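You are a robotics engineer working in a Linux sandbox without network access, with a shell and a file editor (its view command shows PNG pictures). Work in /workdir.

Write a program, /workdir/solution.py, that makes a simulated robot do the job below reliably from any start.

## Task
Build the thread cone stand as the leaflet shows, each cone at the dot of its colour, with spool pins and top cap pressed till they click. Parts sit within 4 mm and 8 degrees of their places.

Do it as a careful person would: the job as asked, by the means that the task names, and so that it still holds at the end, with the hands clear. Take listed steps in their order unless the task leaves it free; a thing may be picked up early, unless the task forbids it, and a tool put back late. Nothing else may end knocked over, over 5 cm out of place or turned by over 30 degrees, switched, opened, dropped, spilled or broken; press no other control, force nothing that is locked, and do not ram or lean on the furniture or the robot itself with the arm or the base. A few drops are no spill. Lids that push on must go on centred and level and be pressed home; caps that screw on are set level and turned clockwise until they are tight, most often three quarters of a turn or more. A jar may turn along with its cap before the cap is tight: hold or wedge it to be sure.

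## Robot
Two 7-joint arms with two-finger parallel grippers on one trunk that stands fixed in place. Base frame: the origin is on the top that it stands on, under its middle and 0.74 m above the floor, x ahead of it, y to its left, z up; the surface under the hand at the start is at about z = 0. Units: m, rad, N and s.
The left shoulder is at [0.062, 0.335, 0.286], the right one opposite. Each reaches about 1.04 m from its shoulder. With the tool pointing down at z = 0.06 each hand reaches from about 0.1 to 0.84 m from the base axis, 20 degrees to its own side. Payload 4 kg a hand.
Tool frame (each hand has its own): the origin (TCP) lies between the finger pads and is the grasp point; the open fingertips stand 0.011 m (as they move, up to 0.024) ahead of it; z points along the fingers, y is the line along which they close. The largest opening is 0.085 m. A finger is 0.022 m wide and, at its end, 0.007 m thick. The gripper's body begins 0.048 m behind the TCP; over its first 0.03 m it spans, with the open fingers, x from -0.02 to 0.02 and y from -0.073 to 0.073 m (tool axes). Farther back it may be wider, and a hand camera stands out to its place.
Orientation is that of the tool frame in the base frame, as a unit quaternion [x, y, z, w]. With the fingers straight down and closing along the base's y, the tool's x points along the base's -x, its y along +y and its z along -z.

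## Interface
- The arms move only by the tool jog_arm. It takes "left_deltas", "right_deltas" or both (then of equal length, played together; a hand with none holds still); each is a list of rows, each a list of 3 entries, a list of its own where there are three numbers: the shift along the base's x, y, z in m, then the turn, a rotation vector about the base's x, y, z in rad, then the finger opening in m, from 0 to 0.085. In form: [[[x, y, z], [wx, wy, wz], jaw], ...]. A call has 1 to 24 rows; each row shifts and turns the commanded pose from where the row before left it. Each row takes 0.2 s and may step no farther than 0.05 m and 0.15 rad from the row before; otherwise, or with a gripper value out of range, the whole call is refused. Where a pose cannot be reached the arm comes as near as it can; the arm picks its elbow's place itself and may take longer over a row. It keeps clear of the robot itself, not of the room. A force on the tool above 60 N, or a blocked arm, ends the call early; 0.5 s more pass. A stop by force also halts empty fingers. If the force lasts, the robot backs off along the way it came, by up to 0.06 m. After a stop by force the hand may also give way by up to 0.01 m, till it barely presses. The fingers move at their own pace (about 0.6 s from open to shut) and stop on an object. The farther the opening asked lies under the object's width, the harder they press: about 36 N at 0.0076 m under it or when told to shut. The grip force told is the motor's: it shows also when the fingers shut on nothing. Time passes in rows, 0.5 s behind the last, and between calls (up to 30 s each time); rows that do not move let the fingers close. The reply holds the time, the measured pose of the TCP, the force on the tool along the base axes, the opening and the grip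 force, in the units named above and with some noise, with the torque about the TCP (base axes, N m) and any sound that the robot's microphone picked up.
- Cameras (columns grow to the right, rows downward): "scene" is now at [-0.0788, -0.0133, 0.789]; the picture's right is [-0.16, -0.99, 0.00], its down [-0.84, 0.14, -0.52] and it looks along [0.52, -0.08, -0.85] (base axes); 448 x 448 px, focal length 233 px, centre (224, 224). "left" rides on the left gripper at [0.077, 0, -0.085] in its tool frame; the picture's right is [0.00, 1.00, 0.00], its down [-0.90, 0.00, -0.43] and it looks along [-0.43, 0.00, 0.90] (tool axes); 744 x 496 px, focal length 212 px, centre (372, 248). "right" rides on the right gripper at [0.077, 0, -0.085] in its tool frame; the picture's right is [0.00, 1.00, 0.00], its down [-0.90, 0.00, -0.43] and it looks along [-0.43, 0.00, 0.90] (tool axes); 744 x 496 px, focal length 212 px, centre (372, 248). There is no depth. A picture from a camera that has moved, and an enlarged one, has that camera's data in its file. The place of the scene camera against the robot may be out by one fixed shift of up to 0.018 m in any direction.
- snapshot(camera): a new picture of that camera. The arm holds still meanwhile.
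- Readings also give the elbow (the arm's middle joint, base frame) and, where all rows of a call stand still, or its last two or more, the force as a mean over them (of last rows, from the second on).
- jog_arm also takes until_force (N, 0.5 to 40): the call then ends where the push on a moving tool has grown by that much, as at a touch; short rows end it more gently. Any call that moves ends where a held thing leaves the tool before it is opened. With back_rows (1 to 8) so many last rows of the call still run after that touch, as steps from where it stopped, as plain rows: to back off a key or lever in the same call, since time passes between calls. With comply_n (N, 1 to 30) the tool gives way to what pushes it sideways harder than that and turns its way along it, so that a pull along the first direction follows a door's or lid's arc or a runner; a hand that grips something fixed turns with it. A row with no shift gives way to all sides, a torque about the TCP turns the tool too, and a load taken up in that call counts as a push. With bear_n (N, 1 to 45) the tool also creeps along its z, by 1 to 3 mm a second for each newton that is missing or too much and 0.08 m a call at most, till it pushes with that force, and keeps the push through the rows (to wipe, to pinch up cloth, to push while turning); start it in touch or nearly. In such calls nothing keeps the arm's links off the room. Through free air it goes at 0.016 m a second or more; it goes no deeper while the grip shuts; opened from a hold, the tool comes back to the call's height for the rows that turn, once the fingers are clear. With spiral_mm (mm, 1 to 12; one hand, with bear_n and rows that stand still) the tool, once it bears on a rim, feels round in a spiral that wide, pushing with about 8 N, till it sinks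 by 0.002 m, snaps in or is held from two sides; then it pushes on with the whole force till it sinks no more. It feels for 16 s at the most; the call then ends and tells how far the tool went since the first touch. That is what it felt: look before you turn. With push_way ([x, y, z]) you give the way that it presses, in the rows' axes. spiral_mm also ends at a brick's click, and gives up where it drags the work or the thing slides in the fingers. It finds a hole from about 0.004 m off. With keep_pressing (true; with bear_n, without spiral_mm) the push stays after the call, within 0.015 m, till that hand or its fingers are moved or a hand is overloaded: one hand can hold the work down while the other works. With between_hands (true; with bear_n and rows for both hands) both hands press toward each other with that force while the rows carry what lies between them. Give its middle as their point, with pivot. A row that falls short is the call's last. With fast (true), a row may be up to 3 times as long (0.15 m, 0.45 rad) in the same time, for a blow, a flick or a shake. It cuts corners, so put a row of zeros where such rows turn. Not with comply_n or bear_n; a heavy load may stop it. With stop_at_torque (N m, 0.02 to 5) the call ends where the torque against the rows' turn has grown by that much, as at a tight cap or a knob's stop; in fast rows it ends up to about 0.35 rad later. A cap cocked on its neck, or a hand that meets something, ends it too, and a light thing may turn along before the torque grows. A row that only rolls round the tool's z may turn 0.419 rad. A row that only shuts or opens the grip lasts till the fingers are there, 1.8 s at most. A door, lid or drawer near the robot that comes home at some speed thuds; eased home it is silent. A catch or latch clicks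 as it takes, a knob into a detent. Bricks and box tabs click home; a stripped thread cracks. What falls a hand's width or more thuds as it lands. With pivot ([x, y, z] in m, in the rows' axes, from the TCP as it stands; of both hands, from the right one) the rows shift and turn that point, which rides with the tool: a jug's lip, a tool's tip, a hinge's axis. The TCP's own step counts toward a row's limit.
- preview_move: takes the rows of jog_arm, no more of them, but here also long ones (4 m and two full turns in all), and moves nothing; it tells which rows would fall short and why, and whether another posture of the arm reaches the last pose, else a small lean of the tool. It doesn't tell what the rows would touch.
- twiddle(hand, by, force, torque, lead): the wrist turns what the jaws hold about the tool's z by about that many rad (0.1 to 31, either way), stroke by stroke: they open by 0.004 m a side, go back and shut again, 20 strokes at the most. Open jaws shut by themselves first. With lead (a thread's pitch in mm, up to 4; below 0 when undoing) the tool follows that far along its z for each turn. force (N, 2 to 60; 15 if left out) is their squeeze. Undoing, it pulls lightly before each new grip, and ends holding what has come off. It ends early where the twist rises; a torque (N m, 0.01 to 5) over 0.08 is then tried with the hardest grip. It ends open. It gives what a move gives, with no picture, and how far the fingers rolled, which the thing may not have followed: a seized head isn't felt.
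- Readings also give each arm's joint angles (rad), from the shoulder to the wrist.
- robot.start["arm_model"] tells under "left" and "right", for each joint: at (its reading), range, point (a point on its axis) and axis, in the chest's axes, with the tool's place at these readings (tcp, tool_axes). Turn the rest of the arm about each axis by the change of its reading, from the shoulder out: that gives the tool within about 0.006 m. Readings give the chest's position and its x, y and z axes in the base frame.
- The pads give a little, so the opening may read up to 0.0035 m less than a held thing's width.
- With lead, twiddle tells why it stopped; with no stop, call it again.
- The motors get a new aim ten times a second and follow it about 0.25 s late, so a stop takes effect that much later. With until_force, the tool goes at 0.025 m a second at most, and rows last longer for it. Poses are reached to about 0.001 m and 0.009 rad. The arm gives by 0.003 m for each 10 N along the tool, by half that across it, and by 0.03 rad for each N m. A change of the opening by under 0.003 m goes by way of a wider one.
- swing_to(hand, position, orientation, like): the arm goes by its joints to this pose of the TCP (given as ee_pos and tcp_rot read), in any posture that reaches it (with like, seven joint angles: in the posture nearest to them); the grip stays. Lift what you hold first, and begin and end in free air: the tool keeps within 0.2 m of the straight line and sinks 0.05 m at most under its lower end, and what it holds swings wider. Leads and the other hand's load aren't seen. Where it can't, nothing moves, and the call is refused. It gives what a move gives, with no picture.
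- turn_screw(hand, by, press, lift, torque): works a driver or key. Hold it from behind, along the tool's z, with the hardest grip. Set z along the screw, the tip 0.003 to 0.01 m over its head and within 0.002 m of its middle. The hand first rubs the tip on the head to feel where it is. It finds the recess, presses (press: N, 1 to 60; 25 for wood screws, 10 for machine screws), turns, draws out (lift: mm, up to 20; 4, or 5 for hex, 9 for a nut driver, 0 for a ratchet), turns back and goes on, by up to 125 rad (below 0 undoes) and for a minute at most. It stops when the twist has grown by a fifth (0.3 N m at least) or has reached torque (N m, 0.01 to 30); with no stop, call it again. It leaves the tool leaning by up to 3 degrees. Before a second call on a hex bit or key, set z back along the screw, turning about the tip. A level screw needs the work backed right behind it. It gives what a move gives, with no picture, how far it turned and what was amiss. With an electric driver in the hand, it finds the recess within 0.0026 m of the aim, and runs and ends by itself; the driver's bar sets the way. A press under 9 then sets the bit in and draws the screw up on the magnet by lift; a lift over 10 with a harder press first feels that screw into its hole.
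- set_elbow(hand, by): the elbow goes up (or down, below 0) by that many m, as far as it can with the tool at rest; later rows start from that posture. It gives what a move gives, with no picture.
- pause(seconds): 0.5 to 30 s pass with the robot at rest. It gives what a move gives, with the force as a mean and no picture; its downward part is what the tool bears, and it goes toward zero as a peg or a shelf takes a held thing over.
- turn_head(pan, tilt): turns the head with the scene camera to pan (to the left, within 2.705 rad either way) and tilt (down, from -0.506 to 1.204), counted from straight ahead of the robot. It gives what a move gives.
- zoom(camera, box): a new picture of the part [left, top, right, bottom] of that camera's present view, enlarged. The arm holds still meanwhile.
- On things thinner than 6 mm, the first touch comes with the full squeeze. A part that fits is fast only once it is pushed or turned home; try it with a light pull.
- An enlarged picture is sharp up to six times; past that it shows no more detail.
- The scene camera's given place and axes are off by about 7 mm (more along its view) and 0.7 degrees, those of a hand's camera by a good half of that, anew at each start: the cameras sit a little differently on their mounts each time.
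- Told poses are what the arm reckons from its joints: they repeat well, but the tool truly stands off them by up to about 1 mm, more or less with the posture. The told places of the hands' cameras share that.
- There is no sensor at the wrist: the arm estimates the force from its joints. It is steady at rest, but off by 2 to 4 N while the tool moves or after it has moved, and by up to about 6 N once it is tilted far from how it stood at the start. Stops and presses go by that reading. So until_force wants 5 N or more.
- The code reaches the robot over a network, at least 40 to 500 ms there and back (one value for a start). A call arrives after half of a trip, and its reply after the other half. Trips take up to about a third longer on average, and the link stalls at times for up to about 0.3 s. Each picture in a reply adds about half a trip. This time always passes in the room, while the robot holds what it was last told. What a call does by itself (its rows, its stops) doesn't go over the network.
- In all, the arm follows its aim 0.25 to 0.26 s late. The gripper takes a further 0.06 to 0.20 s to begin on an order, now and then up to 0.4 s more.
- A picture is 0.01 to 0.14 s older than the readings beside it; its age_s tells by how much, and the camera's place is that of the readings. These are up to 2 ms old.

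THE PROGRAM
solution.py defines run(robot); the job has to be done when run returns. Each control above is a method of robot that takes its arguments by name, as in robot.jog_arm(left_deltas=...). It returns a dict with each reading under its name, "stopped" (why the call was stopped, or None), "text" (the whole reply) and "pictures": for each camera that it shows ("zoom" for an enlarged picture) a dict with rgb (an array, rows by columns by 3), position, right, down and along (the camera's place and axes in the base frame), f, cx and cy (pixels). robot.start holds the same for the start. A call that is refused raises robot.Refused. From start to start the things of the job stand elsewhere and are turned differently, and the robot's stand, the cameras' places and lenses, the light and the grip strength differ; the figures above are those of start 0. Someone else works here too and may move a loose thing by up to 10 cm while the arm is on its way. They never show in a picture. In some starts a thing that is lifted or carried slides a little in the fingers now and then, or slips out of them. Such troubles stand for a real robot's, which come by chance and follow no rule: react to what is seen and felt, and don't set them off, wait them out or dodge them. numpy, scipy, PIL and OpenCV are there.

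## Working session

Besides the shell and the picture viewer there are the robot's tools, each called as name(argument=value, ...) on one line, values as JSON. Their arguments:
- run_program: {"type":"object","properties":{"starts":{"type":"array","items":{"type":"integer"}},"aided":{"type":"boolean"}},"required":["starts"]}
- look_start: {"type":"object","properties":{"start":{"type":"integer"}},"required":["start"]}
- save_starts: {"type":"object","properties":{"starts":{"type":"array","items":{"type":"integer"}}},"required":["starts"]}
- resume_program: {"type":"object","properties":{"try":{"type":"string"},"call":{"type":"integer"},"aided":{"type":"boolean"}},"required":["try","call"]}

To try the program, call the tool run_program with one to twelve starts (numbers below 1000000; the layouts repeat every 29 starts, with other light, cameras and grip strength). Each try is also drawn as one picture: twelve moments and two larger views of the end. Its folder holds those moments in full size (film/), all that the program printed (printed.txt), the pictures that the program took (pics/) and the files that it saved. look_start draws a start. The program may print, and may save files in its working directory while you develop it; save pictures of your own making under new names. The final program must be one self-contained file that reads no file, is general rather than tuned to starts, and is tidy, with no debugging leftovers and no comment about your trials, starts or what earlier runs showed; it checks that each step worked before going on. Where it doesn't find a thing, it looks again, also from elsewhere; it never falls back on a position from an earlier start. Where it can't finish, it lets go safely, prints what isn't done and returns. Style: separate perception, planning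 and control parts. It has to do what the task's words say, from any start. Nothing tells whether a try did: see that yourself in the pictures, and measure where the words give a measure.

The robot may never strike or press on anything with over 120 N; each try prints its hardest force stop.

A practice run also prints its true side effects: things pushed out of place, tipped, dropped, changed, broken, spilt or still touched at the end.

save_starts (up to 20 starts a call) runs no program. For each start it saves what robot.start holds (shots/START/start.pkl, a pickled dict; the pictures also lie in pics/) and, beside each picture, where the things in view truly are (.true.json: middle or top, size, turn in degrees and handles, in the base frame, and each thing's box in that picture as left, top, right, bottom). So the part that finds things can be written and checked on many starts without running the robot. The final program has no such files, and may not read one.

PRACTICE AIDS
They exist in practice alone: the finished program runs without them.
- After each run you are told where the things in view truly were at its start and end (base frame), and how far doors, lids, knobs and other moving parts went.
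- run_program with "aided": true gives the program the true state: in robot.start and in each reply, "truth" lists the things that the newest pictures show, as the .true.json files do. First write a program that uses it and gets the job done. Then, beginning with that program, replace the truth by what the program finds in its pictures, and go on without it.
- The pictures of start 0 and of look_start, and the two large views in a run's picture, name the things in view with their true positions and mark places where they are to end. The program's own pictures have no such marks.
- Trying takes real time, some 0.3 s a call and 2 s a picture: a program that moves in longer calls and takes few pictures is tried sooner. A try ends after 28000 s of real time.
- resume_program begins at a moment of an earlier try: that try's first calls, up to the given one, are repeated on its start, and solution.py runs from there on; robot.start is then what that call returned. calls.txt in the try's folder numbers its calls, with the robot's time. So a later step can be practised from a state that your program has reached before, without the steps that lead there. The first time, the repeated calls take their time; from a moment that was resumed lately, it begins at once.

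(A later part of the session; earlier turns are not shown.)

View /workdir/m1.png

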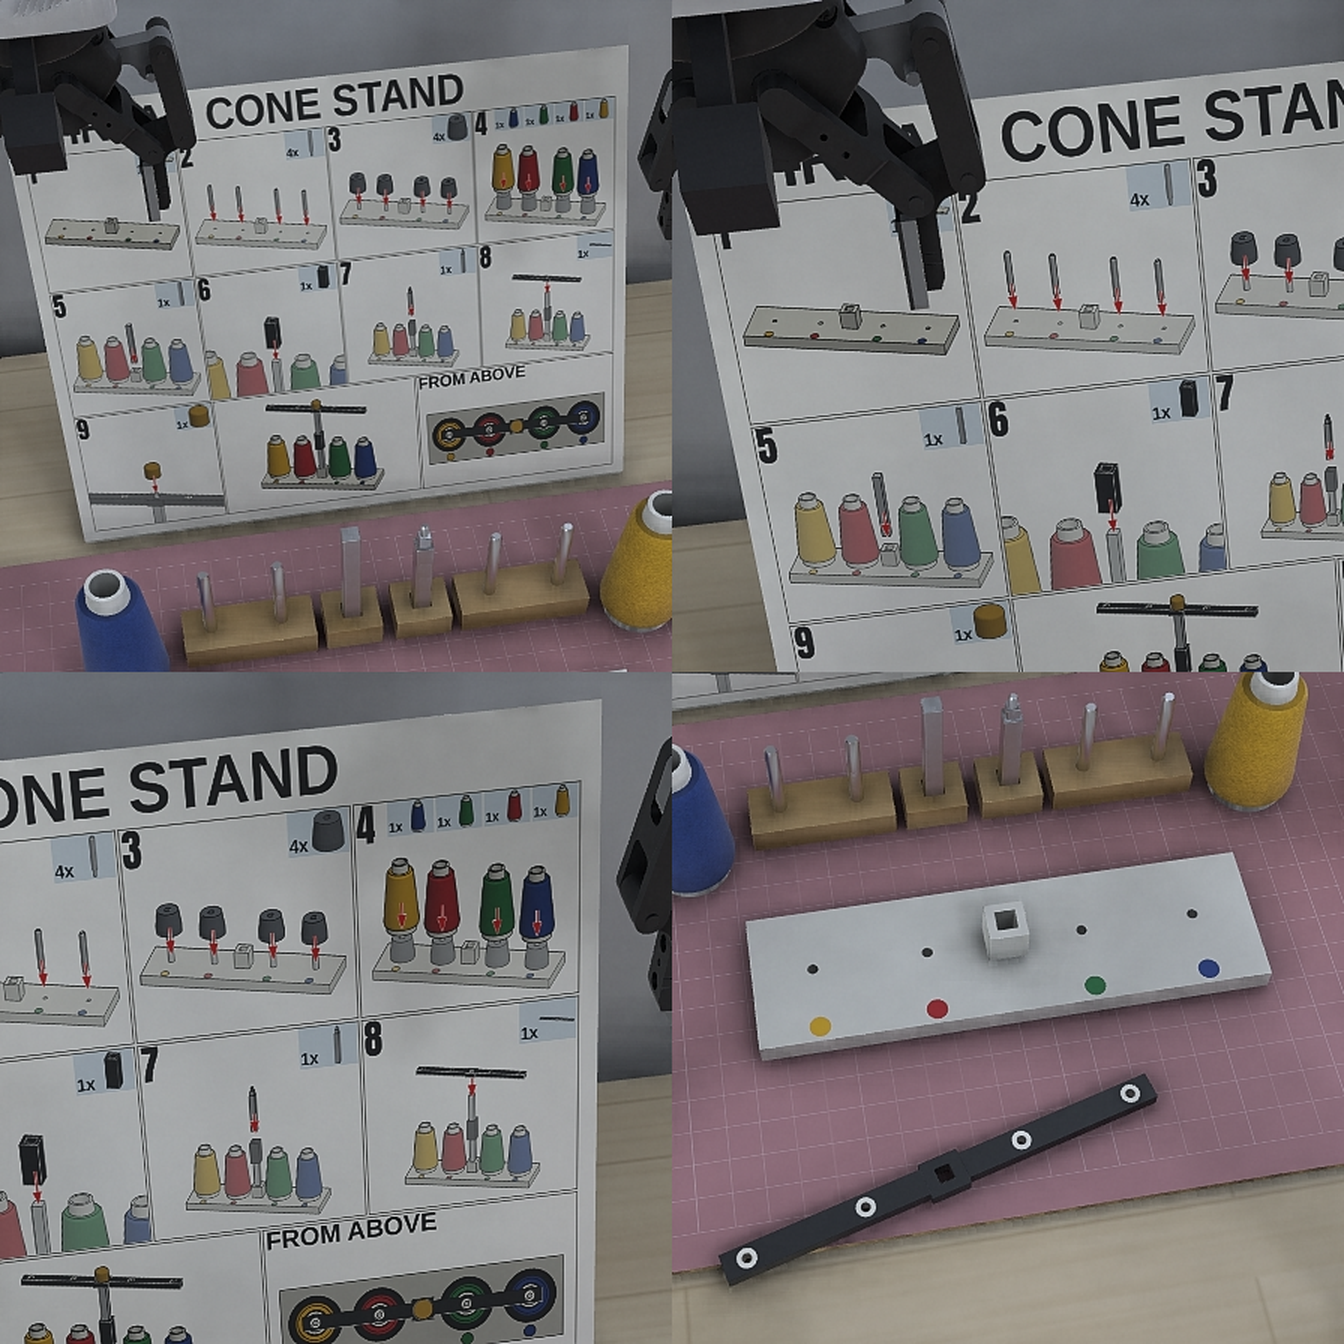

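View /workdir/m2.png

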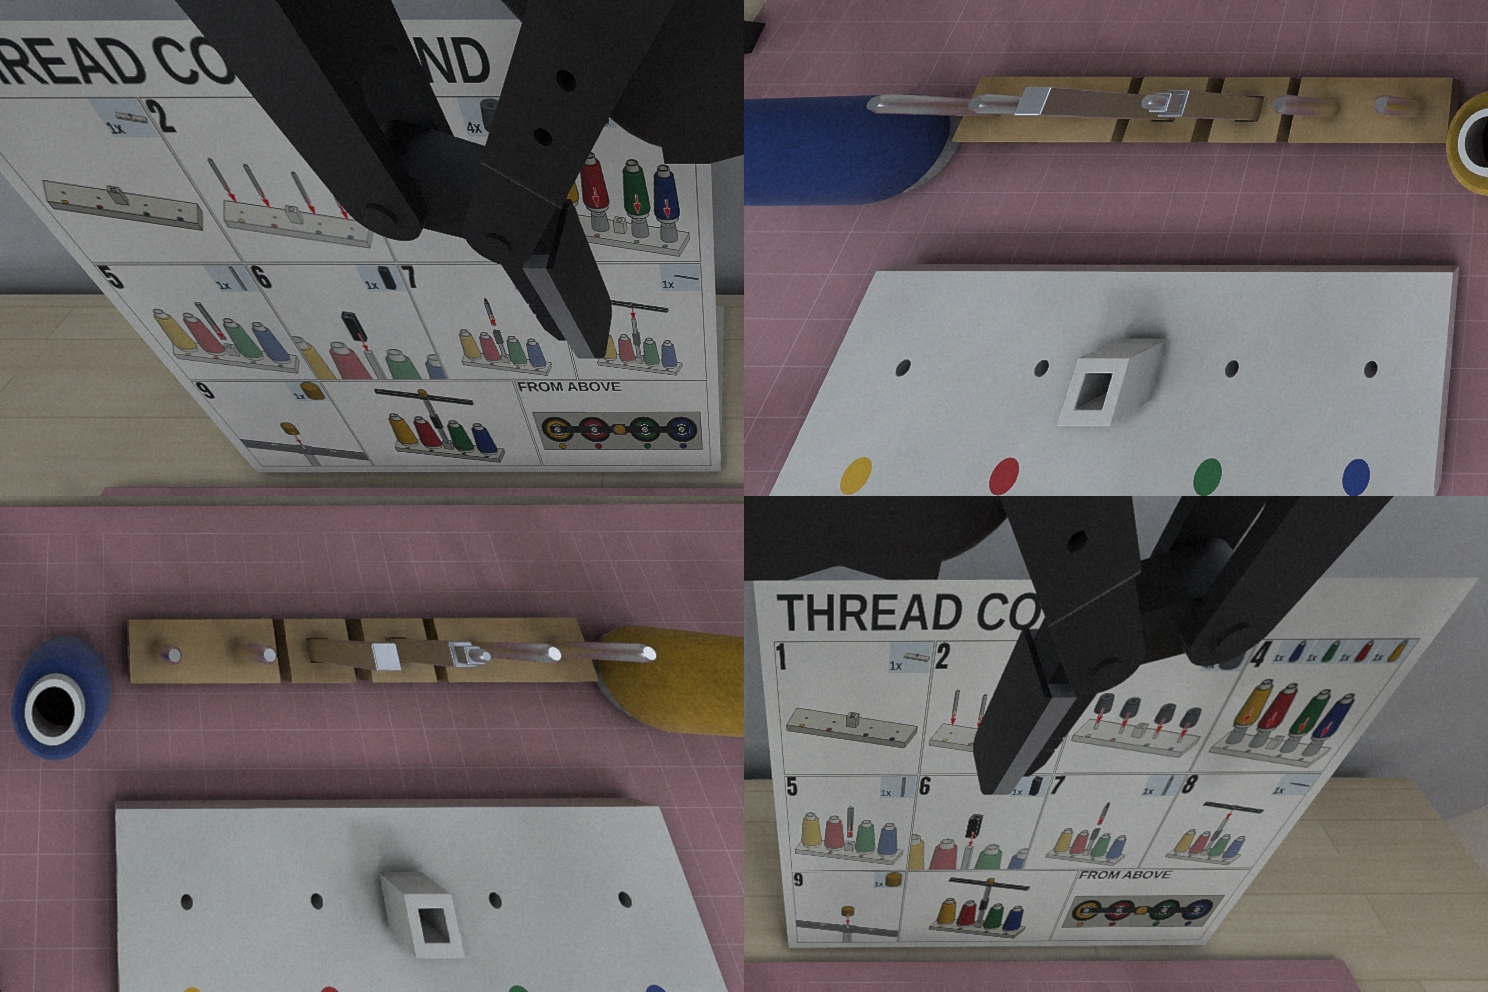

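```bash
cd /workdir; python3 - <<'EOF'
import json,pickle
for s in range(20):
    T={}
    al=[]
    for c in ('scene','left','right'):
        for t in json.load(open(f'shots/{s}/pics/000_{c}.true.json'))['things']:
            k=(t['name'],tuple(t['centre']))
            T[k]=t
    d=pickle.load(open(f'shots/{s}/start.pkl','rb'))
    sh={'cone holder':'H','yellow thread cone':'Y','red thread cone':'R','green thread cone':'G','blue thread cone':'B','lower mast':'LM','upper mast':'UM','mast joiner':'J','thread guide bar':'BAR','spool pin':'P','top cap':'CAP'}
    out=[]
    for k,t in sorted(T.items()):
        n=sh.get(t['name'],t['name'])
        c=t['centre']
        e=''
        if n in('LM','J','BAR') : e+=f" y{t['yaw']:.0f}"
        if t['tilt']: e+=f" TILT{t['tilt']} y{t['yaw']:.0f} {t['foot_top_z']}"
        if n=='UM':continue
        if n=='P' and s>1: continue
        out.append(f"{n}({c[0]*1000:.0f},{c[1]*1000:.0f},{c[2]*1000:.0f}{e})")
    print(s,' '.join(out), 'cam',d['pictures']['scene']['position'].round(2),d['pictures']['scene']['f'],d['pictures']['left']['f'])
    if s==1: print({t['name']:t['size'] for t in T.values()})
EOF
```

```text
0 B(430,66,62) H(218,-380,23) H(255,198,23) H(284,117,23) H(378,-530,17) G(414,259,56) LM(451,-95,59 y-90) J(493,217,30 y-80) R(396,-418,62) P(451,-245,51) P(451,-195,51) P(451,-45,51) P(451,5,51) BAR(194,-60,11 y-75) Y(435,-304,62) cam [-0.08 -0.01  0.79] 232.6 212.3
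1 B(500,281,62) H(133,135,17) H(155,-208,21 TILT12 y-93 [0.0, 0.042]) H(231,337,23) H(492,416,23) G(344,406,62) LM(451,105,59 y-90) J(438,312,30 y-96) R(405,-289,59 TILT7 y25 [-0.002, 0.119]) P(451,-45,51) P(451,5,51) P(451,155,51) P(451,205,51) BAR(216,80,11 y-88) Y(471,-147,62) cam [-0.07  0.01  0.79] 222.0 212.3
{'cone holder': [0.04, 0.04, 0.034], 'yellow thread cone': [0.059, 0.059, 0.112], 'red thread cone': [0.059, 0.059, 0.112], 'green thread cone': [0.059, 0.059, 0.112], 'blue thread cone': [0.059, 0.059, 0.112], 'lower mast': [0.012, 0.012, 0.105], 'mast joiner': [0.02, 0.02, 0.048], 'upper mast': [0.012, 0.012, 0.103], 'thread guide bar': [0.264, 0.022, 0.01], 'spool pin': [0.009, 0.009, 0.075]}
2 B(431,177,62) H(83,-220,17) H(237,-393,17) H(342,202,23) H(410,90,23) G(398,293,62) LM(451,5,59 y-90) J(168,-87,30 y79) R(400,-426,56) BAR(185,82,11 y-56) Y(498,-293,62) cam [-0.09 -0.01  0.78] 200.2 212.3
3 B(497,262,62) H(77,62,17) H(188,314,23) H(286,-299,23) H(478,-316,22 TILT16 y-152 [-0.002, 0.046]) G(382,389,59 TILT10 y-4 [-0.001, 0.12]) LM(451,55,59 y-90) J(146,153,24 y-131) R(389,-295,62) BAR(224,123,11 y-95) Y(410,-194,62) cam [-0.09  0.01  0.78] 221.7 212.3
4 B(438,267,62) H(151,-36,20 TILT11 y-177 [0.0, 0.041]) H(263,371,23) H(291,296,23) H(511,26,23) G(403,442,59 TILT9 y-25 [-0.002, 0.121]) LM(451,105,59 y-90) J(410,53,30 y47) R(419,-246,62) BAR(239,1,11 y97) Y(505,-151,62) cam [-0.08  0.01  0.78] 184.0 212.3
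5 B(466,185,62) H(186,257,23) H(223,-288,23) H(282,243,23) H(498,-308,23) G(383,312,62) LM(451,5,59 y-90) J(204,82,30 y142) R(344,-379,59 TILT10 y-81 [-0.001, 0.12]) BAR(159,-69,11 y125 TILT4 y125 [0.0, 0.021]) Y(473,-221,62) cam [-0.09 -0.01  0.78] 215.8 212.3
6 B(501,244,62) H(89,96,17) H(128,12,17) H(195,-301,23) H(314,248,23) G(318,433,56) LM(451,55,59 y-90) J(146,189,24 y140) R(339,-288,62) BAR(126,-126,10 y-175 TILT2 y-175 [0.0, 0.019]) Y(427,-163,62) cam [-0.09  0.01  0.78] 189.5 212.3
7 B(484,237,62) H(112,-172,17) H(171,-9,23) H(258,376,22 TILT16 y6 [-0.001, 0.044]) H(328,359,23) G(411,325,62) LM(451,55,59 y-90) J(115,231,24 y149) R(341,-369,56) BAR(240,30,11 y-92) Y(431,-291,62) cam [-0.07  0.    0.8 ] 169.6 212.3
8 B(466,85,62) H(111,-170,17) H(244,164,23) H(318,251,17) cone stand leaflet(654,-120,133) G(412,191,62) LM(451,-95,59 y-90) J(206,100,30 y-148) R(358,-567,56) BAR(216,-120,11 y-88) Y(463,-309,62) cam [-0.1  -0.02  0.78] 170.6 212.3
9 B(466,185,62) H(194,-261,23) H(244,67,23) H(333,302,23) H(506,-94,23) G(411,275,62) LM(451,5,59 y-90) J(205,270,30 y-145) R(280,-399,56) BAR(144,63,9 y76 TILT6 y76 [0.0, 0.018]) Y(455,-247,62) cam [-0.1  -0.01  0.78] 199.6 212.3
10 B(453,212,62) H(177,10,23) H(255,-425,17) H(257,-226,23) H(318,331,21 TILT13 y-171 [-0.001, 0.043]) G(342,250,62) LM(451,5,59 y-90) J(398,397,24 y-117) R(368,-316,62) BAR(183,-234,11 y-88) Y(471,-234,62) cam [-0.09 -0.    0.78] 203.6 212.3
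11 B(466,185,62) H(62,132,17) H(72,-73,17) H(204,-191,23) H(227,190,23) G(359,337,60 TILT11 y-55 [-0.003, 0.122]) LM(451,5,59 y-90) J(391,217,30 y125) R(402,-384,59 TILT8 y-106 [-0.002, 0.12]) BAR(409,-54,11 y85) Y(430,-250,62) cam [-0.09 -0.    0.78] 220.4 212.3
12 B(373,133,62) H(220,-107,21 TILT13 y132 [-0.002, 0.044]) H(553,-180,23) H(707,-322,17) H(950,111,17) G(246,70,62) LM(545,101,59 y0) J(480,-216,24 y1) R(868,46,62) BAR(508,-104,11 y-176) Y(756,158,62) cam [-0.07 -0.    0.8 ] 203.6 212.3
13 B(479,262,62) H(147,-146,20 TILT10 y62 [-0.001, 0.041]) H(317,296,23) H(346,-168,23) H(480,436,20 TILT10 y136 [-0.001, 0.042]) G(399,359,62) LM(451,105,59 y-90) J(207,344,30 y-87) R(351,-334,25 TILT96 y151 [-0.013, 0.064]) BAR(214,114,11 y-109) Y(479,-167,62) cam [-0.09  0.    0.78] 212.4 212.3
14 B(490,177,62) H(109,-76,17) H(275,270,23) H(286,-215,23) H(293,202,23) G(415,309,62) LM(451,5,59 y-90) J(391,184,30 y14) R(343,-342,62) BAR(216,-20,11 y-88) Y(502,-282,62) cam [-0.08  0.01  0.79] 171.2 212.3
15 B(365,116,62) H(251,-19,23) H(469,-147,23) H(595,-148,23) H(836,-97,23) G(256,70,62) LM(545,101,59 y0) J(170,-112,24 y2) R(936,33,59 TILT8 y175 [-0.001, 0.119]) BAR(647,-262,5 y-164) Y(752,143,62) cam [-0.07 -0.01  0.8 ] 173.5 212.3
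16 B(338,136,62) H(317,19,23) H(545,-141,23) H(665,-118,23) H(786,28,23) G(174,110,56) LM(545,101,59 y0) J(696,54,30 y-129) R(886,6,62) BAR(430,-278,5 y16) Y(751,129,62) cam [-0.07 -0.01  0.79] 184.7 212.3
17 B(416,151,62) H(532,196,23) H(538,-199,17) H(600,-195,17) H(857,-177,17) G(258,114,59 TILT9 y97 [-0.001, 0.12]) LM(595,151,59 y0) J(630,106,30 y-72) R(875,33,62) BAR(620,-84,11 y2) Y(852,184,62) cam [-0.07  0.    0.8 ] 177.2 212.3
18 B(441,164,62) H(240,249,23) H(365,404,17) H(427,-245,23) H(498,-143,23) G(411,275,62) LM(451,5,59 y-90) J(511,259,30 y176) R(347,-326,62) BAR(166,-87,11 y-117 TILT5 y-117 [0.0, 0.022]) Y(508,-284,62) cam [-0.09  0.    0.78] 172.6 212.3
19 B(436,130,62) H(260,101,17) H(581,213,23) H(594,-59,23) H(690,-207,17) G(339,87,62) LM(595,151,59 y0) J(576,-196,24 y-102) R(948,31,62) BAR(366,-116,11 y157) Y(866,189,62) cam [-0.07  0.    0.8 ] 228.3 212.3
```

```bash
cd /workdir; cat > solution.py <<'EOF'
import numpy as np, time, pickle, os, sys
from scipy.spatial.transform import Rotation as Rot
R0=np.diag([-1.,1,-1])
def Rz(a): return Rot.from_rotvec([0,0,a]).as_matrix()
def Ry(a): return Rot.from_rotvec([0,a,0]).as_matrix()
def run(robot):
    print(os.getcwd(), [a for a in dir(robot) if not a.startswith('_')])
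    st={'r':robot.start}
    log=[]
    def move(h,p,R,jaw=0.085):
        r=st['r']; p0=np.array(r[h+'_ee_pos']); Ra=Rot.from_quat(r[h+'_tcp_rot']).as_matrix()
        dp=np.array(p)-p0; dw=Rot.from_matrix(R@Ra.T).as_rotvec()
        n=int(max(1,np.ceil(np.linalg.norm(dp)/0.04),np.ceil(np.linalg.norm(dw)/0.14)))
        rows=[[list(dp/n),list(dw/n),jaw]]*n
        t=time.time()
        pv=robot.preview_move(**{h+'_deltas':rows}); 
        if len(log)<2: print('PV',pv)
        r=robot.jog_arm(**{h+'_deltas':rows}); st['r']=r
        print('move',n,round(time.time()-t,2),list(r.get('pictures',{})),r['stopped'],np.round(np.array(r[h+'_ee_pos'])-p,4),r[h+'_joint angles'])
        if len(log)<1: print(r['text'])
    def shot(h,box=None):
        t=time.time()
        r=robot.zoom(camera=h,box=box) if box else robot.snapshot(camera=h)
        pic=r['pictures']['zoom' if box else h]
        print('shot',round(time.time()-t,2),pic['rgb'].shape,pic['position'],r['text'][:80])
        log.append((h,st['r'][h+'_ee_pos'],st['r'][h+'_tcp_rot'],pic))
    move('right',[0.45,-0.45,0.3],R0)
    move('left',[0.36,-0.12,0.2],R0); shot('left')
    move('left',[0.33,-0.12,0.12],R0); shot('left')
    shot('left',[172,60,572,326])
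    move('left',[0.33,-0.12,0.2],Rz(-0.8)@R0); shot('left')
    move('left',[0.33,-0.12,0.2],Rz(-1.57)@R0); shot('left')
    move('left',[0.33,-0.12,0.2],R0)
    move('left',[0.33,-0.12,0.12],Ry(-0.7)@R0); shot('left')
    shot('left',[272,60,472,193])
    move('left',[0.2,-0.1,0.14],R0,0.0); shot('left')
    move('left',[0.2,0.1,0.14],R0,0.03); shot('left')
    r=robot.snapshot(camera='scene')
    pickle.dump(log,open('log.pkl','wb'))
EOF
```

```text
(no output)
```

run_program(starts=[0])

```text
start 0: the program ran to its end; ended at 19 s after 28 calls; force stops 0; side effects: none; picture: runs/004_start0/film.png
truly, at the start (base frame, m): cone holder middle [0.255, 0.198, 0.023], turned -165.0 degrees; yellow thread cone middle [0.435, -0.304, 0.062], turned 163.0 degrees; cone holder middle [0.284, 0.117, 0.023], turned 88.0 degrees; red thread cone middle [0.396, -0.418, 0.062], turned -90.0 degrees; cone holder middle [0.378, -0.53, 0.017], turned -156.0 degrees; green thread cone middle [0.414, 0.259, 0.056], turned -50.0 degrees; cone holder middle [0.218, -0.38, 0.023], turned -178.0 degrees; blue thread cone middle [0.43, 0.066, 0.062], turned -82.0 degrees; lower mast middle [0.451, -0.095, 0.059], turned -90.0 degrees; mast joiner middle [0.493, 0.217, 0.03], turned -80.0 degrees; upper mast middle [0.451, -0.145, 0.058], turned -90.0 degrees; thread guide bar middle [0.194, -0.06, 0.011], turned -75.0 degrees; spool pin middle [0.451, 0.005, 0.051], turned -90.0 degrees; spool pin middle [0.451, -0.045, 0.051], turned -90.0 degrees; spool pin middle [0.451, -0.195, 0.051], turned -90.0 degrees; spool pin middle [0.451, -0.245, 0.051], turned -90.0 degrees
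truly, at the end (base frame, m): cone holder middle [0.255, 0.198, 0.023], turned -165.0 degrees; yellow thread cone middle [0.435, -0.304, 0.062], turned 163.0 degrees; cone holder middle [0.284, 0.117, 0.023], turned 88.0 degrees; red thread cone middle [0.396, -0.418, 0.062], turned -90.0 degrees; cone holder middle [0.378, -0.53, 0.017], turned -156.0 degrees; green thread cone middle [0.414, 0.259, 0.056], turned -50.0 degrees; cone holder middle [0.218, -0.38, 0.023], turned -178.0 degrees; blue thread cone middle [0.43, 0.066, 0.062], turned -82.0 degrees; lower mast middle [0.451, -0.095, 0.059], turned -90.0 degrees; mast joiner middle [0.493, 0.217, 0.03], turned -80.0 degrees; upper mast middle [0.451, -0.145, 0.058], turned -90.0 degrees; thread guide bar middle [0.194, -0.06, 0.011], turned -75.0 degrees; spool pin middle [0.451, 0.005, 0.051], turned -90.0 degrees; spool pin middle [0.451, -0.045, 0.051], turned -90.0 degrees; spool pin middle [0.451, -0.195, 0.051], turned -90.0 degrees; spool pin middle [0.451, -0.245, 0.051], turned -90.0 degrees
1.222, -5.934]
chest position: [-0.0, -0.0, 0.2857]
chest axes: [[1.0, -0.0001, 0.0], [0.0001, 1.0, 0.0], [0.0, 0.0, 1.0]]
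head pan, tilt: [-0.161, 1.019]
PV {'stopped': None, 'text': 'every row is in reach', 'every row is in reach': '', 'pictures': {}}
move 7 2.1 [] None [0.0007 0.0001 0.0011] [0.766, 0.668, -0.387, 1.304, 0.253, 1.216, 1.974]
time_s: 4.3
left_ee_pos: [0.3607, -0.1199, 0.2011]
left_tcp_rot: [-0.001, 1.0, 0.0, 0.0]
left_ft_force: [-0.2, 1.3, 0.4]
left_torque: [-0.1, -0.04, 0.05]
left_gripper_width: 0.085
left_gripper_force: 0.1
left_joint angles: [0.766, 0.668, -0.387, 1.304, 0.253, 1.216, 1.974]
left_elbow: [0.25, 0.155, 0.6182]
right_ee_pos: [0.4498, -0.4498, 0.3]
right_tcp_rot: [0.0, 1.0, 0.0, 0.001]
right_ft_force: [-0.4, -0.8, -0.4]
right_torque: [0.21, 0.1, 0.01]
right_gripper_width: 0.085
right_gripper_force: 0.1
right_joint angles: [0.501, 0.384, 1.145, 1.616, -0.358, 1.37, -2.452]
right_elbow: [0.208, -0.2592, 0.6738]
left joints allow a turn about the tool's z of: [1.571, -5.934]
chest position: [-0.0, -0.0, 0.2857]
chest axes: [[1.0, 0.0, 0.0], [0.0, 1.0, 0.0], [0.0, 0.0, 1.0]]
head pan, tilt: [-0.161, 1.019]
shot 1.3 (496, 744, 3) [ 0.2836 -0.1196  0.285 ] taken
PV {'stopped': None, 'text': 'every row is in reach', 'every row is in reach': '', 'pictures': {}}
move 3 1.07 [] None [-0.0003 -0.0004 -0.0005] [0.826, 0.724, -0.349, 1.485, 0.278, 0.981, 1.892]
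shot 1.07 (496, 744, 3) [ 0.2523 -0.1201  0.2034] taken
shot 0.8 (496, 744, 3) [ 0.2524 -0.1199  0.2034] 1.86 times; it has an f, cx and cy of its own
move 6 1.27 [] None [0.0003 0.0002 0.0007] [0.689, 0.677, -0.607, 1.363, 0.387, 1.22, 2.623]
shot 1.21 (496, 744, 3) [ 0.2773 -0.0638  0.2847] taken
move 6 1.6 [] None [-0.0005  0.0006 -0.0008] [0.464, 0.915, -1.22, 1.358, 0.846, 1.433, 3.06]
shot 1.08 (496, 744, 3) [ 0.3292 -0.0424  0.2832] taken
move 12 1.88 [] None [ 0.0001 -0.0001  0.0002] [0.578, 0.763, -0.873, 1.351, 0.583, 1.299, 1.674]
move 6 1.69 [] None [-0.0001  0.0002 -0.0001] [1.117, 0.75, -0.452, 1.805, 1.267, 1.072, 0.78]
shot 1.06 (496, 744, 3) [ 0.2165 -0.1194  0.1348] taken
shot 0.72 (496, 744, 3) [ 0.2164 -0.1194  0.1348] 3.72 times; it has an f, cx and cy of its own
move 6 1.35 [] None [-0.0009  0.0001  0.0002] [0.717, 0.696, -0.867, 1.721, 0.618, 1.019, 1.339]
shot 1.06 (496, 744, 3) [ 0.1218 -0.0994  0.2241] taken
move 5 1.33 [] None [0.0004 0.0004 0.0003] [0.157, 0.377, -1.073, 2.274, 0.494, 0.745, 1.56]
shot 1.37 (496, 744, 3) [0.1239 0.0999 0.2246] taken
```

```bash
cd /workdir; ls runs/004_start0 runs/004_start0/pics | head -50 | tr '\n' ' '; head -30 runs/004_start0/printed.txt | cut -c1-400| head -4; python3 - <<'EOF'
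from PIL import Image
import glob
fs=[f for f in sorted(glob.glob('runs/004_start0/pics/*.png')) if '000_' not in f and 'scene' not in f]
print(fs)
W=Image.new('RGB',(1488,992+496))
for k,i in enumerate([1,2,4,5,6,7]): W.paste(Image.open(fs[i]),((k%2)*744,(k//2)*496))
W.save('m2.png')
EOF
```

```text
runs/004_start0: calls.txt film film.png log.pkl pics printed.txt solution.py  runs/004_start0/pics: 000_left.json 000_left.png 000_right.json 000_right.png 000_scene.json 000_scene.png 005_left.json 005_left.png 009_left.json 009_left.png 010_zoom.json 010_zoom.png 013_left.json 013_left.png 016_left.json 016_left.png 022_left.json 022_left.png 023_zoom.json 023_zoom.png 026_left.json 026_left.png 030_left.json 030_left.png 031_scene.json 031_scene.png /workdir/runs/004_start0 ['Refused', 'start']
PV {'stopped': None, 'text': 'every row is in reach', 'every row is in reach': '', 'pictures': {}}
move 4 1.77 [] None [-0.0006 -0.0002  0.0001] [0.501, 0.384, 1.145, 1.618, -0.358, 1.37, -2.452]
time_s: 1.6
['runs/004_start0/pics/005_left.png', 'runs/004_start0/pics/009_left.png', 'runs/004_start0/pics/010_zoom.png', 'runs/004_start0/pics/013_left.png', 'runs/004_start0/pics/016_left.png', 'runs/004_start0/pics/022_left.png', 'runs/004_start0/pics/023_zoom.png', 'runs/004_start0/pics/026_left.png', 'runs/004_start0/pics/030_left.png']
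```

View /workdir/m2.png

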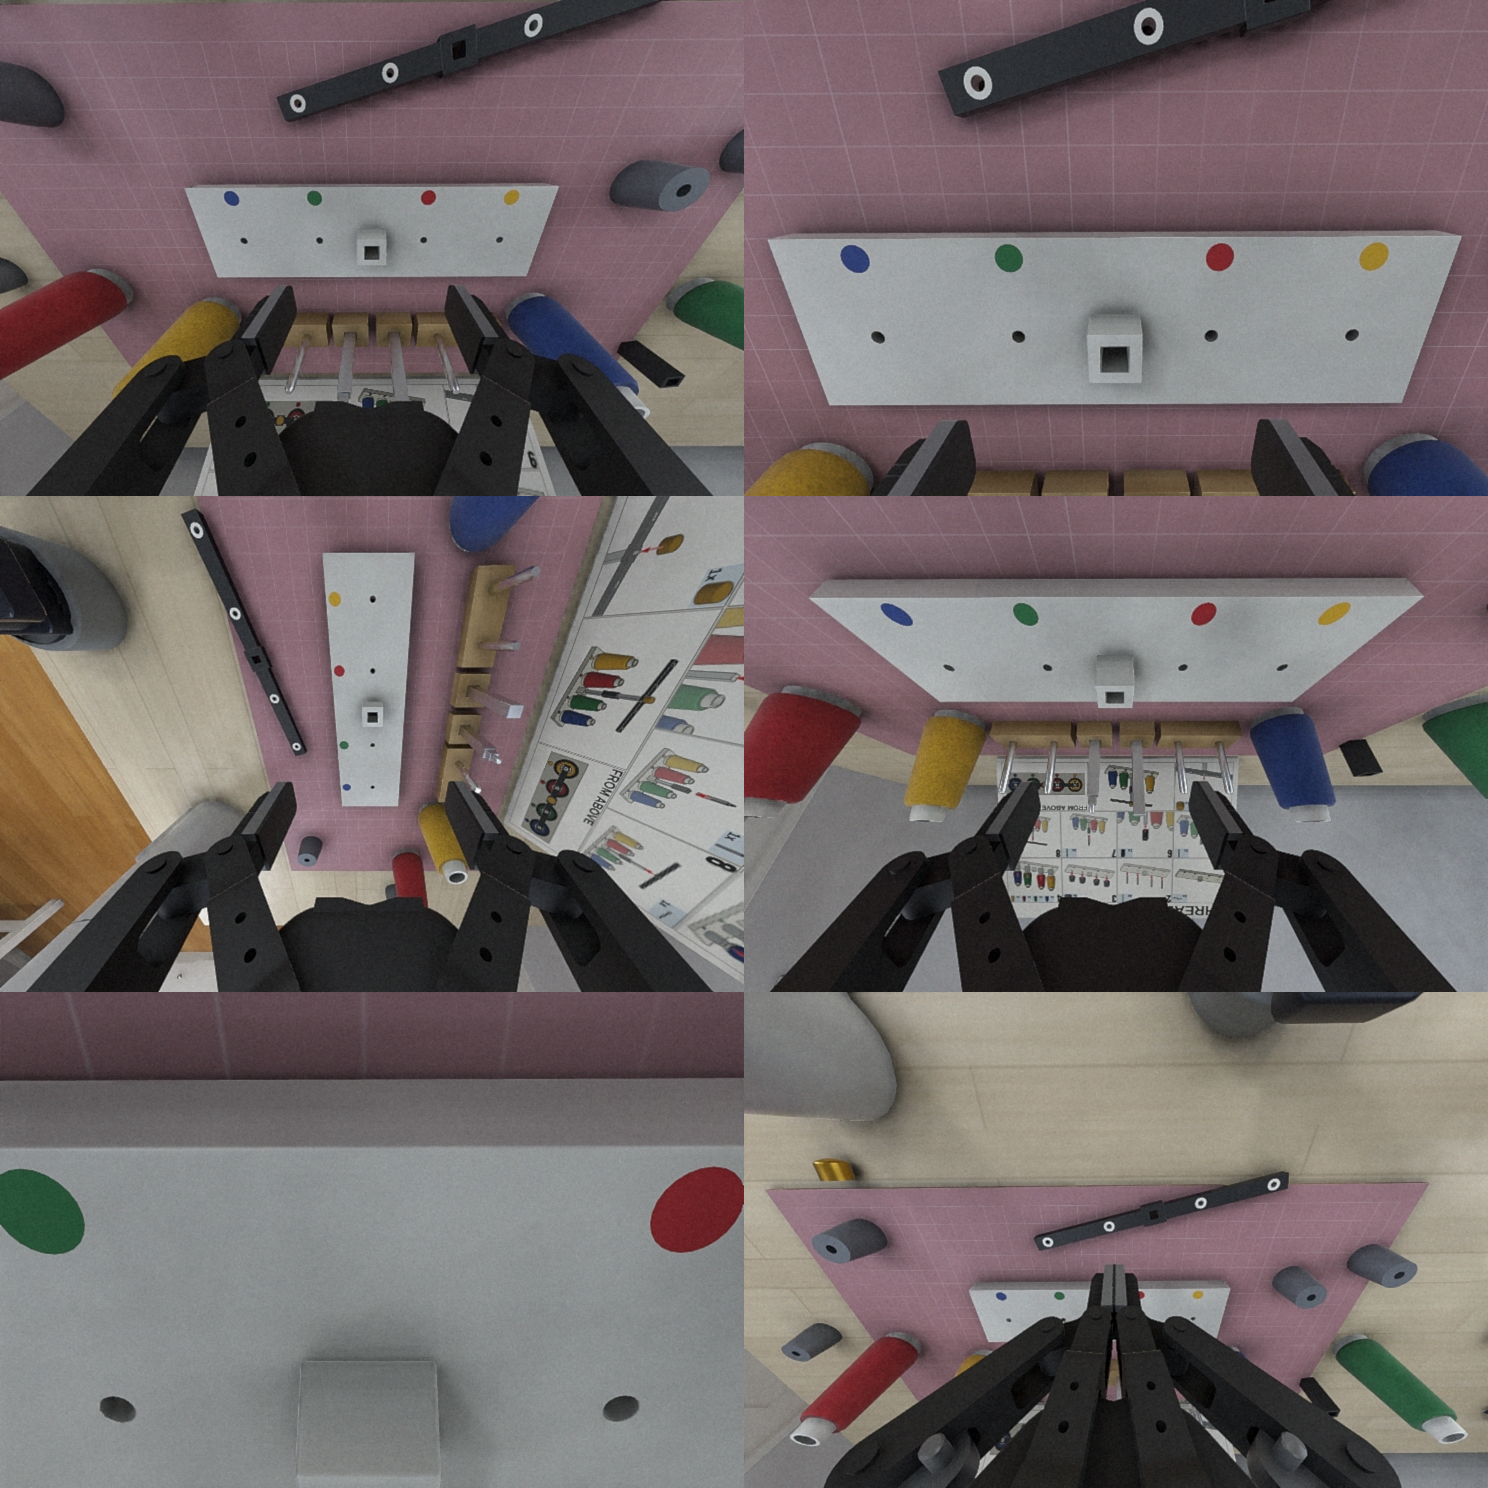

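```bash
mkdir -p /workdir/dev; cd /workdir; cat > dev/ba0.py <<'EOF'
import pickle, numpy as np, cv2
from scipy.spatial.transform import Rotation as Rot
from scipy.optimize import least_squares
log=pickle.load(open('runs/004_start0/log.pkl','rb'))
def proj(p,P,c=np.zeros(7)):
    R=np.array([p['right'],p['down'],p['along']]).T
    R=Rot.from_matrix(R).as_matrix()
    pos=p['position']+R@c[:3]; R=R@Rot.from_rotvec(c[3:6]).as_matrix()
    q=(np.atleast_2d(P)-pos)@R
    return np.c_[p['cx']+p['f']*(1+c[6])*q[:,0]/q[:,2],p['cy']+p['f']*(1+c[6])*q[:,1]/q[:,2]]
P0=np.array([[0.331,-0.12+u,0.022] for u in(-.115,-.045,.045,.115)]+[[0.296,-0.12+u,0.022] for u in(-.115,-.045,.045,.115)])
obs=[]
for i,(h,ep,eq,p) in enumerate(log):
    g=p['rgb'].min(2)
    bg=cv2.medianBlur(g,int(p['f']/212*20)*2+1)
    m=(g<0.6*bg)&(bg>110)
    n,lab,st,cen=cv2.connectedComponentsWithStats(m.astype(np.uint8))
    uv=proj(p,P0)
    for k in range(8):
        d=np.linalg.norm(cen-uv[k],axis=1); d[0]=1e9; d[st[:,4]<6]=1e9
        j=d.argmin()
        if d[j]<14*p['f']/212 and st[j,0]>0 and st[j,0]+st[j,2]<744 and i<7 and st[j,4]<300*(p['f']/212)**2: obs.append((i,k,cen[j]+.5,st[j,4]))
print(len(obs))
def res(x,off=0):
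    return np.concatenate([proj(log[i][3],x[7:].reshape(8,3)[k],x[:7])[0]-uv for i,k,uv,a in obs]+[x[:6]/0.05])
s=least_squares(res,np.r_[np.zeros(7),P0.ravel()],loss='soft_l1',f_scale=1)
np.set_printoptions(precision=4,suppress=True,linewidth=150)
print(s.x[:7]);print(s.x[7:].reshape(8,3))
r=res(s.x)[:-6].reshape(-1,2)
for i in range(7): print(i,np.round([r[j] for j,o in enumerate(obs) if o[0]==i],1).tolist())
for h,ep,eq,p in log:
    R=Rot.from_quat(eq).as_matrix(); print(R.T@(p['position']-ep),R.T@p['along'],R.T@p['right'],p['f'],p['cx'],p['cy'])
EOF
python3 dev/ba0.py
```

```text
46
[ 0.0005 -0.0006 -0.0012 -0.0016  0.0005  0.0059  0.0019]
[[ 0.3303 -0.2375  0.0234]
 [ 0.3304 -0.1676  0.0234]
 [ 0.3305 -0.0715  0.0233]
 [ 0.3304 -0.0014  0.0236]
 [ 0.2915 -0.2381  0.0228]
 [ 0.2915 -0.1679  0.0227]
 [ 0.2915 -0.0713  0.0231]
 [ 0.2914 -0.0012  0.0237]]
0 [[0.1, -0.3], [-0.1, -0.3], [0.3, -0.2], [0.2, -0.3], [-0.2, -0.3], [0.0, -0.2], [0.2, -0.3], [0.2, -0.3]]
1 [[0.3, 0.1], [0.2, 0.2], [-0.2, 0.2], [-0.4, 0.0], [0.4, 0.4], [0.1, 0.3], [-0.2, 0.1], [-0.5, 0.0]]
2 [[-0.2, -0.0], [-0.0, -0.1], [-0.1, -0.2], [0.0, -0.2], [-0.1, -0.2], [-0.0, -0.3], [0.1, -0.2], [0.1, 0.0]]
3 [[0.5, 0.9], [0.6, 1.0], [0.4, 0.7], [0.3, 0.6], [0.6, 0.8], [0.4, 0.9], [0.4, 0.9], [0.3, 0.9]]
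4 [[-0.3, -0.5], [-0.4, -0.2], [-0.3, -0.1], [-0.4, -0.4], [-0.3, -0.1], [-0.2, -0.1], [-0.2, -0.1], [-0.7, -0.5]]
5 [[-0.1, -0.0], [-0.1, -0.1], [-0.1, -0.1], [-0.1, 0.1]]
6 [[0.0, 0.0], [0.1, 0.0]]
[ 0.0771  0.0005 -0.0839] [-0.4312 -0.0006  0.9023] [-0.0008  1.      0.0002] 212.3 372.0 248.0
[ 0.0772  0.0003 -0.0841] [-0.4302  0.0008  0.9028] [ 0.0007  1.     -0.0006] 212.3 372.0 248.0
[ 0.0771  0.0005 -0.0841] [-0.4298  0.001   0.9029] [ 0.0008  1.     -0.0008] 394.8 372.0 350.3
[ 0.0773  0.0005 -0.0839] [-0.4288 -0.0024  0.9034] [-0.0015  1.      0.002 ] 212.3 372.0 248.0
[ 0.077  -0.0003 -0.084 ] [-0.4301  0.0013  0.9028] [ 0.0016  1.     -0.0007] 212.3 372.0 248.0
[ 0.0771  0.0001 -0.0845] [-0.4302  0.0024  0.9028] [ 0.0012  1.     -0.002 ] 212.3 372.0 248.0
[ 0.0772  0.0001 -0.0846] [-0.4302  0.002   0.9028] [ 0.0007  1.     -0.0019] 789.7 372.0 700.0
[ 0.077   0.     -0.0842] [-0.4317  0.0012  0.902 ] [ 0.002   1.     -0.0005] 212.3 372.0 248.0
[ 0.0768 -0.     -0.084 ] [-0.432   0.0016  0.9019] [-0.0005  1.     -0.002 ] 212.3 372.0 248.0
```

```bash
cd /workdir; python3 - <<'EOF'
import pickle, numpy as np
np.set_printoptions(precision=2,suppress=True,linewidth=200)
for s in list(range(0,12,2))+[12,15,16,17,19]:
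    d=pickle.load(open(f'shots/{s}/start.pkl','rb'))
    print(s,*[f"{np.array(d[h+'_ee_pos'])} q{np.array(d[h+'_joint angles'])} e{np.array(d[h+'_elbow'])}" for h in('left','right')],d['head pan, tilt'])
from PIL import Image
ims=[]
for s in (12,17):
    d=pickle.load(open(f'shots/{s}/start.pkl','rb'))
    ims.append(np.hstack([np.pad(d['pictures']['scene']['rgb'],((0,48),(0,0),(0,0))),d['pictures']['left']['rgb']]))
Image.fromarray(np.vstack(ims)).save('m1.png')
EOF
```

```text
0 [0.54 0.05 0.32] q[ 0.37  0.65 -0.36  0.95  0.21  1.57  2.48] e[0.3  0.24 0.62] [ 0.52 -0.35  0.28] q[ 0.63  0.53  1.09  1.51 -0.47  1.39 -2.65] e[ 0.24 -0.21  0.65] [-0.161, 1.019]
2 [0.54 0.07 0.28] q[ 0.23  0.65 -0.55  1.1   0.32  1.47  2.42] e[0.31 0.28 0.62] [ 0.48 -0.39  0.33] q[ 0.69  0.48  1.32  1.5  -0.46  1.52 -2.52] e[ 0.22 -0.21  0.66] [-0.093, 1.18]
4 [0.41 0.21 0.36] q[ 0.02  0.15 -0.36  1.54  0.06  1.45  2.75] e[0.12 0.33 0.7 ] [ 0.43 -0.15  0.32] q[-0.06  0.34 -0.71  1.49  0.22  1.4   2.48] e[ 0.19 -0.34  0.68] [0.136, 1.072]
6 [0.42 0.19 0.32] q[-0.45  0.39 -1.18  1.57  0.36  1.43  2.39] e[0.19 0.41 0.68] [ 0.42 -0.19  0.34] q[-0.38  0.32 -1.02  1.54  0.28  1.44  2.48] e[ 0.17 -0.38  0.69] [0.159, 1.11]
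8 [0.54 0.04 0.33] q[ 0.41  0.65 -0.3   0.87  0.18  1.64  2.5 ] e[0.3  0.23 0.62] [ 0.48 -0.47  0.32] q[ 0.27  0.39  0.9   1.46 -0.3   1.44 -2.51] e[ 0.22 -0.29  0.67] [-0.281, 1.201]
10 [0.48 0.26 0.33] q[-0.39  0.38 -0.83  1.44  0.28  1.44  2.71] e[0.2  0.4  0.68] [ 0.44 -0.12  0.27] q[ 0.05  0.41 -0.64  1.57  0.25  1.25  2.41] e[ 0.22 -0.33  0.67] [-0.059, 1.129]
12 [0.45 0.09 0.27] q[ 0.21  0.43 -0.5   1.49  0.21  1.27  2.41] e[0.23 0.3  0.67] [ 0.46 -0.3   0.35] q[-0.76  0.53 -1.41  1.46  0.52  1.59  2.53] e[ 0.2  -0.48  0.65] [-0.047, 0.88]
15 [0.44 0.13 0.32] q[ 0.16  0.33 -0.46  1.45  0.14  1.4   2.52] e[0.19 0.32 0.69] [ 0.41 -0.21  0.34] q[-0.59  0.36 -1.28  1.57  0.35  1.47  2.44] e[ 0.17 -0.42  0.68] [-0.103, 0.946]
16 [0.43 0.15 0.31] q[-0.1   0.34 -0.75  1.53  0.24  1.36  2.47] e[0.2  0.35 0.68] [ 0.44 -0.13  0.3 ] q[ 0.03  0.37 -0.65  1.49  0.23  1.35  2.44] e[ 0.21 -0.33  0.68] [-0.133, 0.97]
17 [0.41 0.21 0.32] q[-0.54  0.35 -1.19  1.62  0.33  1.4   2.45] e[0.18 0.41 0.68] [ 0.44 -0.14  0.31] q[ 0.01  0.36 -0.67  1.48  0.22  1.38  2.46] e[ 0.2  -0.34  0.68] [0.016, 0.939]
19 [0.42 0.19 0.29] q[-0.08  0.26 -0.58  1.66  0.15  1.27  2.62] e[0.16 0.34 0.69] [ 0.48 -0.25  0.33] q[-0.52  0.52 -1.18  1.41  0.48  1.52  2.51] e[ 0.23 -0.44  0.65] [0.052, 0.932]
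```

View /workdir/m1.png

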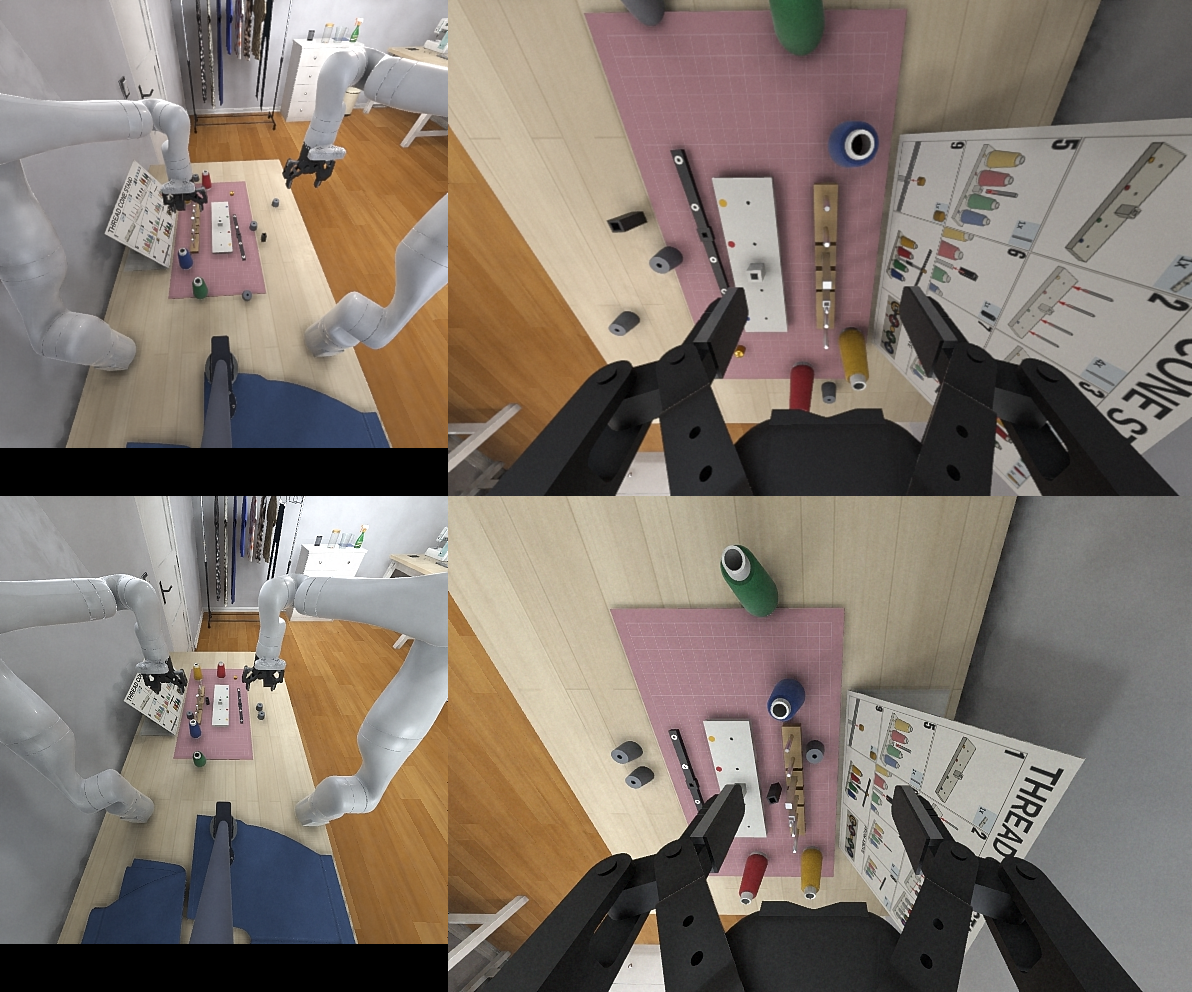

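```bash
cd /workdir; cat > solution.py <<'EOF'
import numpy as np, time, pickle, os, sys
from scipy.spatial.transform import Rotation as Rot
R0=np.diag([-1.,1,-1])
def Rz(a): return Rot.from_rotvec([0,0,a]).as_matrix()
def Ry(a): return Rot.from_rotvec([0,a,0]).as_matrix()
def run(robot):
    st={'r':robot.start}
    log=[]
    def move(h,p,R,jaw=0.085,**kw):
        r=st['r']; p0=np.array(r[h+'_ee_pos']); Ra=Rot.from_quat(r[h+'_tcp_rot']).as_matrix()
        dp=np.array(p)-p0; dw=Rot.from_matrix(R@Ra.T).as_rotvec()
        n=int(max(1,np.ceil(np.linalg.norm(dp)/0.04),np.ceil(np.linalg.norm(dw)/0.14)))
        rows=[[list(dp/n),list(dw/n),jaw]]*n+[[[0,0,0],[0,0,0],jaw]]
        r=robot.jog_arm(**{h+'_deltas':rows},**kw); st['r']=r
        print('move',n,r['stopped'],np.round(np.array(r[h+'_ee_pos'])-p,4),r[h+'_joint angles'])
    def shot(h,tag,P=None,size=0.1):
        r=robot.snapshot(camera=h)
        pic=r['pictures'][h]
        log.append((tag+'_full',h,st['r'][h+'_ee_pos'],st['r'][h+'_tcp_rot'],pic))
        if P is None: return
        for k,(Q,sz) in enumerate(P):
            d=np.array(Q)-pic['position']; z=d@pic['along']
            u=pic['cx']+pic['f']*(d@pic['right'])/z; v=pic['cy']+pic['f']*(d@pic['down'])/z
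            H,W=pic['rgb'].shape[:2]
            hh=min(H/2,max(H/12,pic['f']*sz/z/2)); hw=hh*W/H
            u=np.clip(u,hw,W-hw); v=np.clip(v,hh,H-hh)
            r=robot.zoom(camera=h,box=[u-hw,v-hh,u+hw,v+hh])
            log.append((tag+str(k),h,st['r'][h+'_ee_pos'],st['r'][h+'_tcp_rot'],r['pictures']['zoom']))
    def look(h,P,yaw,tilt,dist,ang=0.0):
        R=Rz(yaw)@Ry(-tilt)@R0
        d=R@np.array([-np.sin(ang+0.2),0,np.cos(ang+0.2)])
        move(h,np.array(P)-dist*d-R@[0.077,0,-0.0843],R)
    move('right',[0.45,-0.45,0.35],R0)
    move('left',[0.33,-0.12,0.3],R0)
    look('left',[0.451,-0.12,0.08],0,0.95,0.2)
    shot('left','rack',[([0.451,-0.12,0.065],0.14),([0.451,-0.145,0.098],0.04),([0.451,-0.045,0.07],0.05),([0.43,0.066,0.06],0.14),([0.331,-0.12,0.03],0.05)])
    move('left',[0.33,-0.12,0.25],R0)
    look('left',[0.451,-0.145,0.11],0,0,0.17,-0.1)
    shot('left','racktop',[([0.451,-0.145,0.1],0.04),([0.451,-0.12,0.05],0.2)])
    move('left',[0.3,0.1,0.25],R0)
    look('left',[0.284,0.117,0.03],0,0,0.2)
    shot('left','holder',[([0.284,0.117,0.03],0.06)])
    look('left',[0.284,0.117,0.03],0,0.9,0.2)
    shot('left','holderside',[([0.284,0.117,0.025],0.06)])
    move('left',[0.4,0.2,0.25],R0)
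    look('left',[0.493,0.217,0.05],0,0,0.22,-0.2)
    shot('left','joiner',[([0.493,0.217,0.04],0.06),([0.414,0.259,0.1],0.1)])
    move('left',[0.25,-0.06,0.25],R0)
    look('left',[0.194,-0.06,0.01],0,0,0.18)
    shot('left','bar',[([0.194,-0.06,0.01],0.05),([0.194,-0.06,0.01],0.2)])
    look('left',[0.194,-0.06,0.01],0.3,0.5,0.18,0.3)
    shot('left','barside',[([0.194,-0.06,0.01],0.05)])
    move('left',[0.25,-0.06,0.25],R0)
    move('left',[0.25,-0.15,0.2],Rz(-0.5)@R0)
    shot('left','cap',[([0.13,-0.33,0.01],0.1)])
    move('left',[0.25,0.05,0.2],R0)
    shot('scene','grip',[([0.23,0.05,0.27],0.25)])
    move('left',[0.25,0.05,0.2],Rz(1.57)@R0)
    shot('scene','grip90',[([0.25,0.03,0.27],0.25)])
    move('left',[0.25,0.05,0.06],R0,0.0)
    r=robot.jog_arm(left_deltas=[[[0,0,-0.005],[0,0,0],0.0]]*12,until_force=15); print(r['text'])
    for rows in ([[[0,0,0],[0,0,0],0.0]]*3,[[[0,0,-0.002],[0,0,0],0.0]],[[[0,0,0],[0,0,0],0.0]]*3,[[[0,0,0.02],[0,0,0],0.0]],[[[0,0,0],[0,0,0],0.0]]*3):
        r=robot.jog_arm(left_deltas=rows); print(rows[0][0],r['left_ee_pos'],r['left_ft_force'],r['stopped'])
    r=robot.jog_arm(left_deltas=[[[0,0,0],[0,0,0],0.0]]*2,bear_n=15); print(r['text'], list(r))
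    for rows in ([[[0,0,0],[0,0,0],0.0]]*3,[[[0,0,0.02],[0,0,0],0.0]],[[[0,0,0],[0,0,0],0.0]]*3):
        r=robot.jog_arm(left_deltas=rows); print(rows[0][0],r['left_ee_pos'],r['left_ft_force'],r['stopped'])
    pickle.dump(log,open('log.pkl','wb'))
EOF
```

```text
(no output)
```

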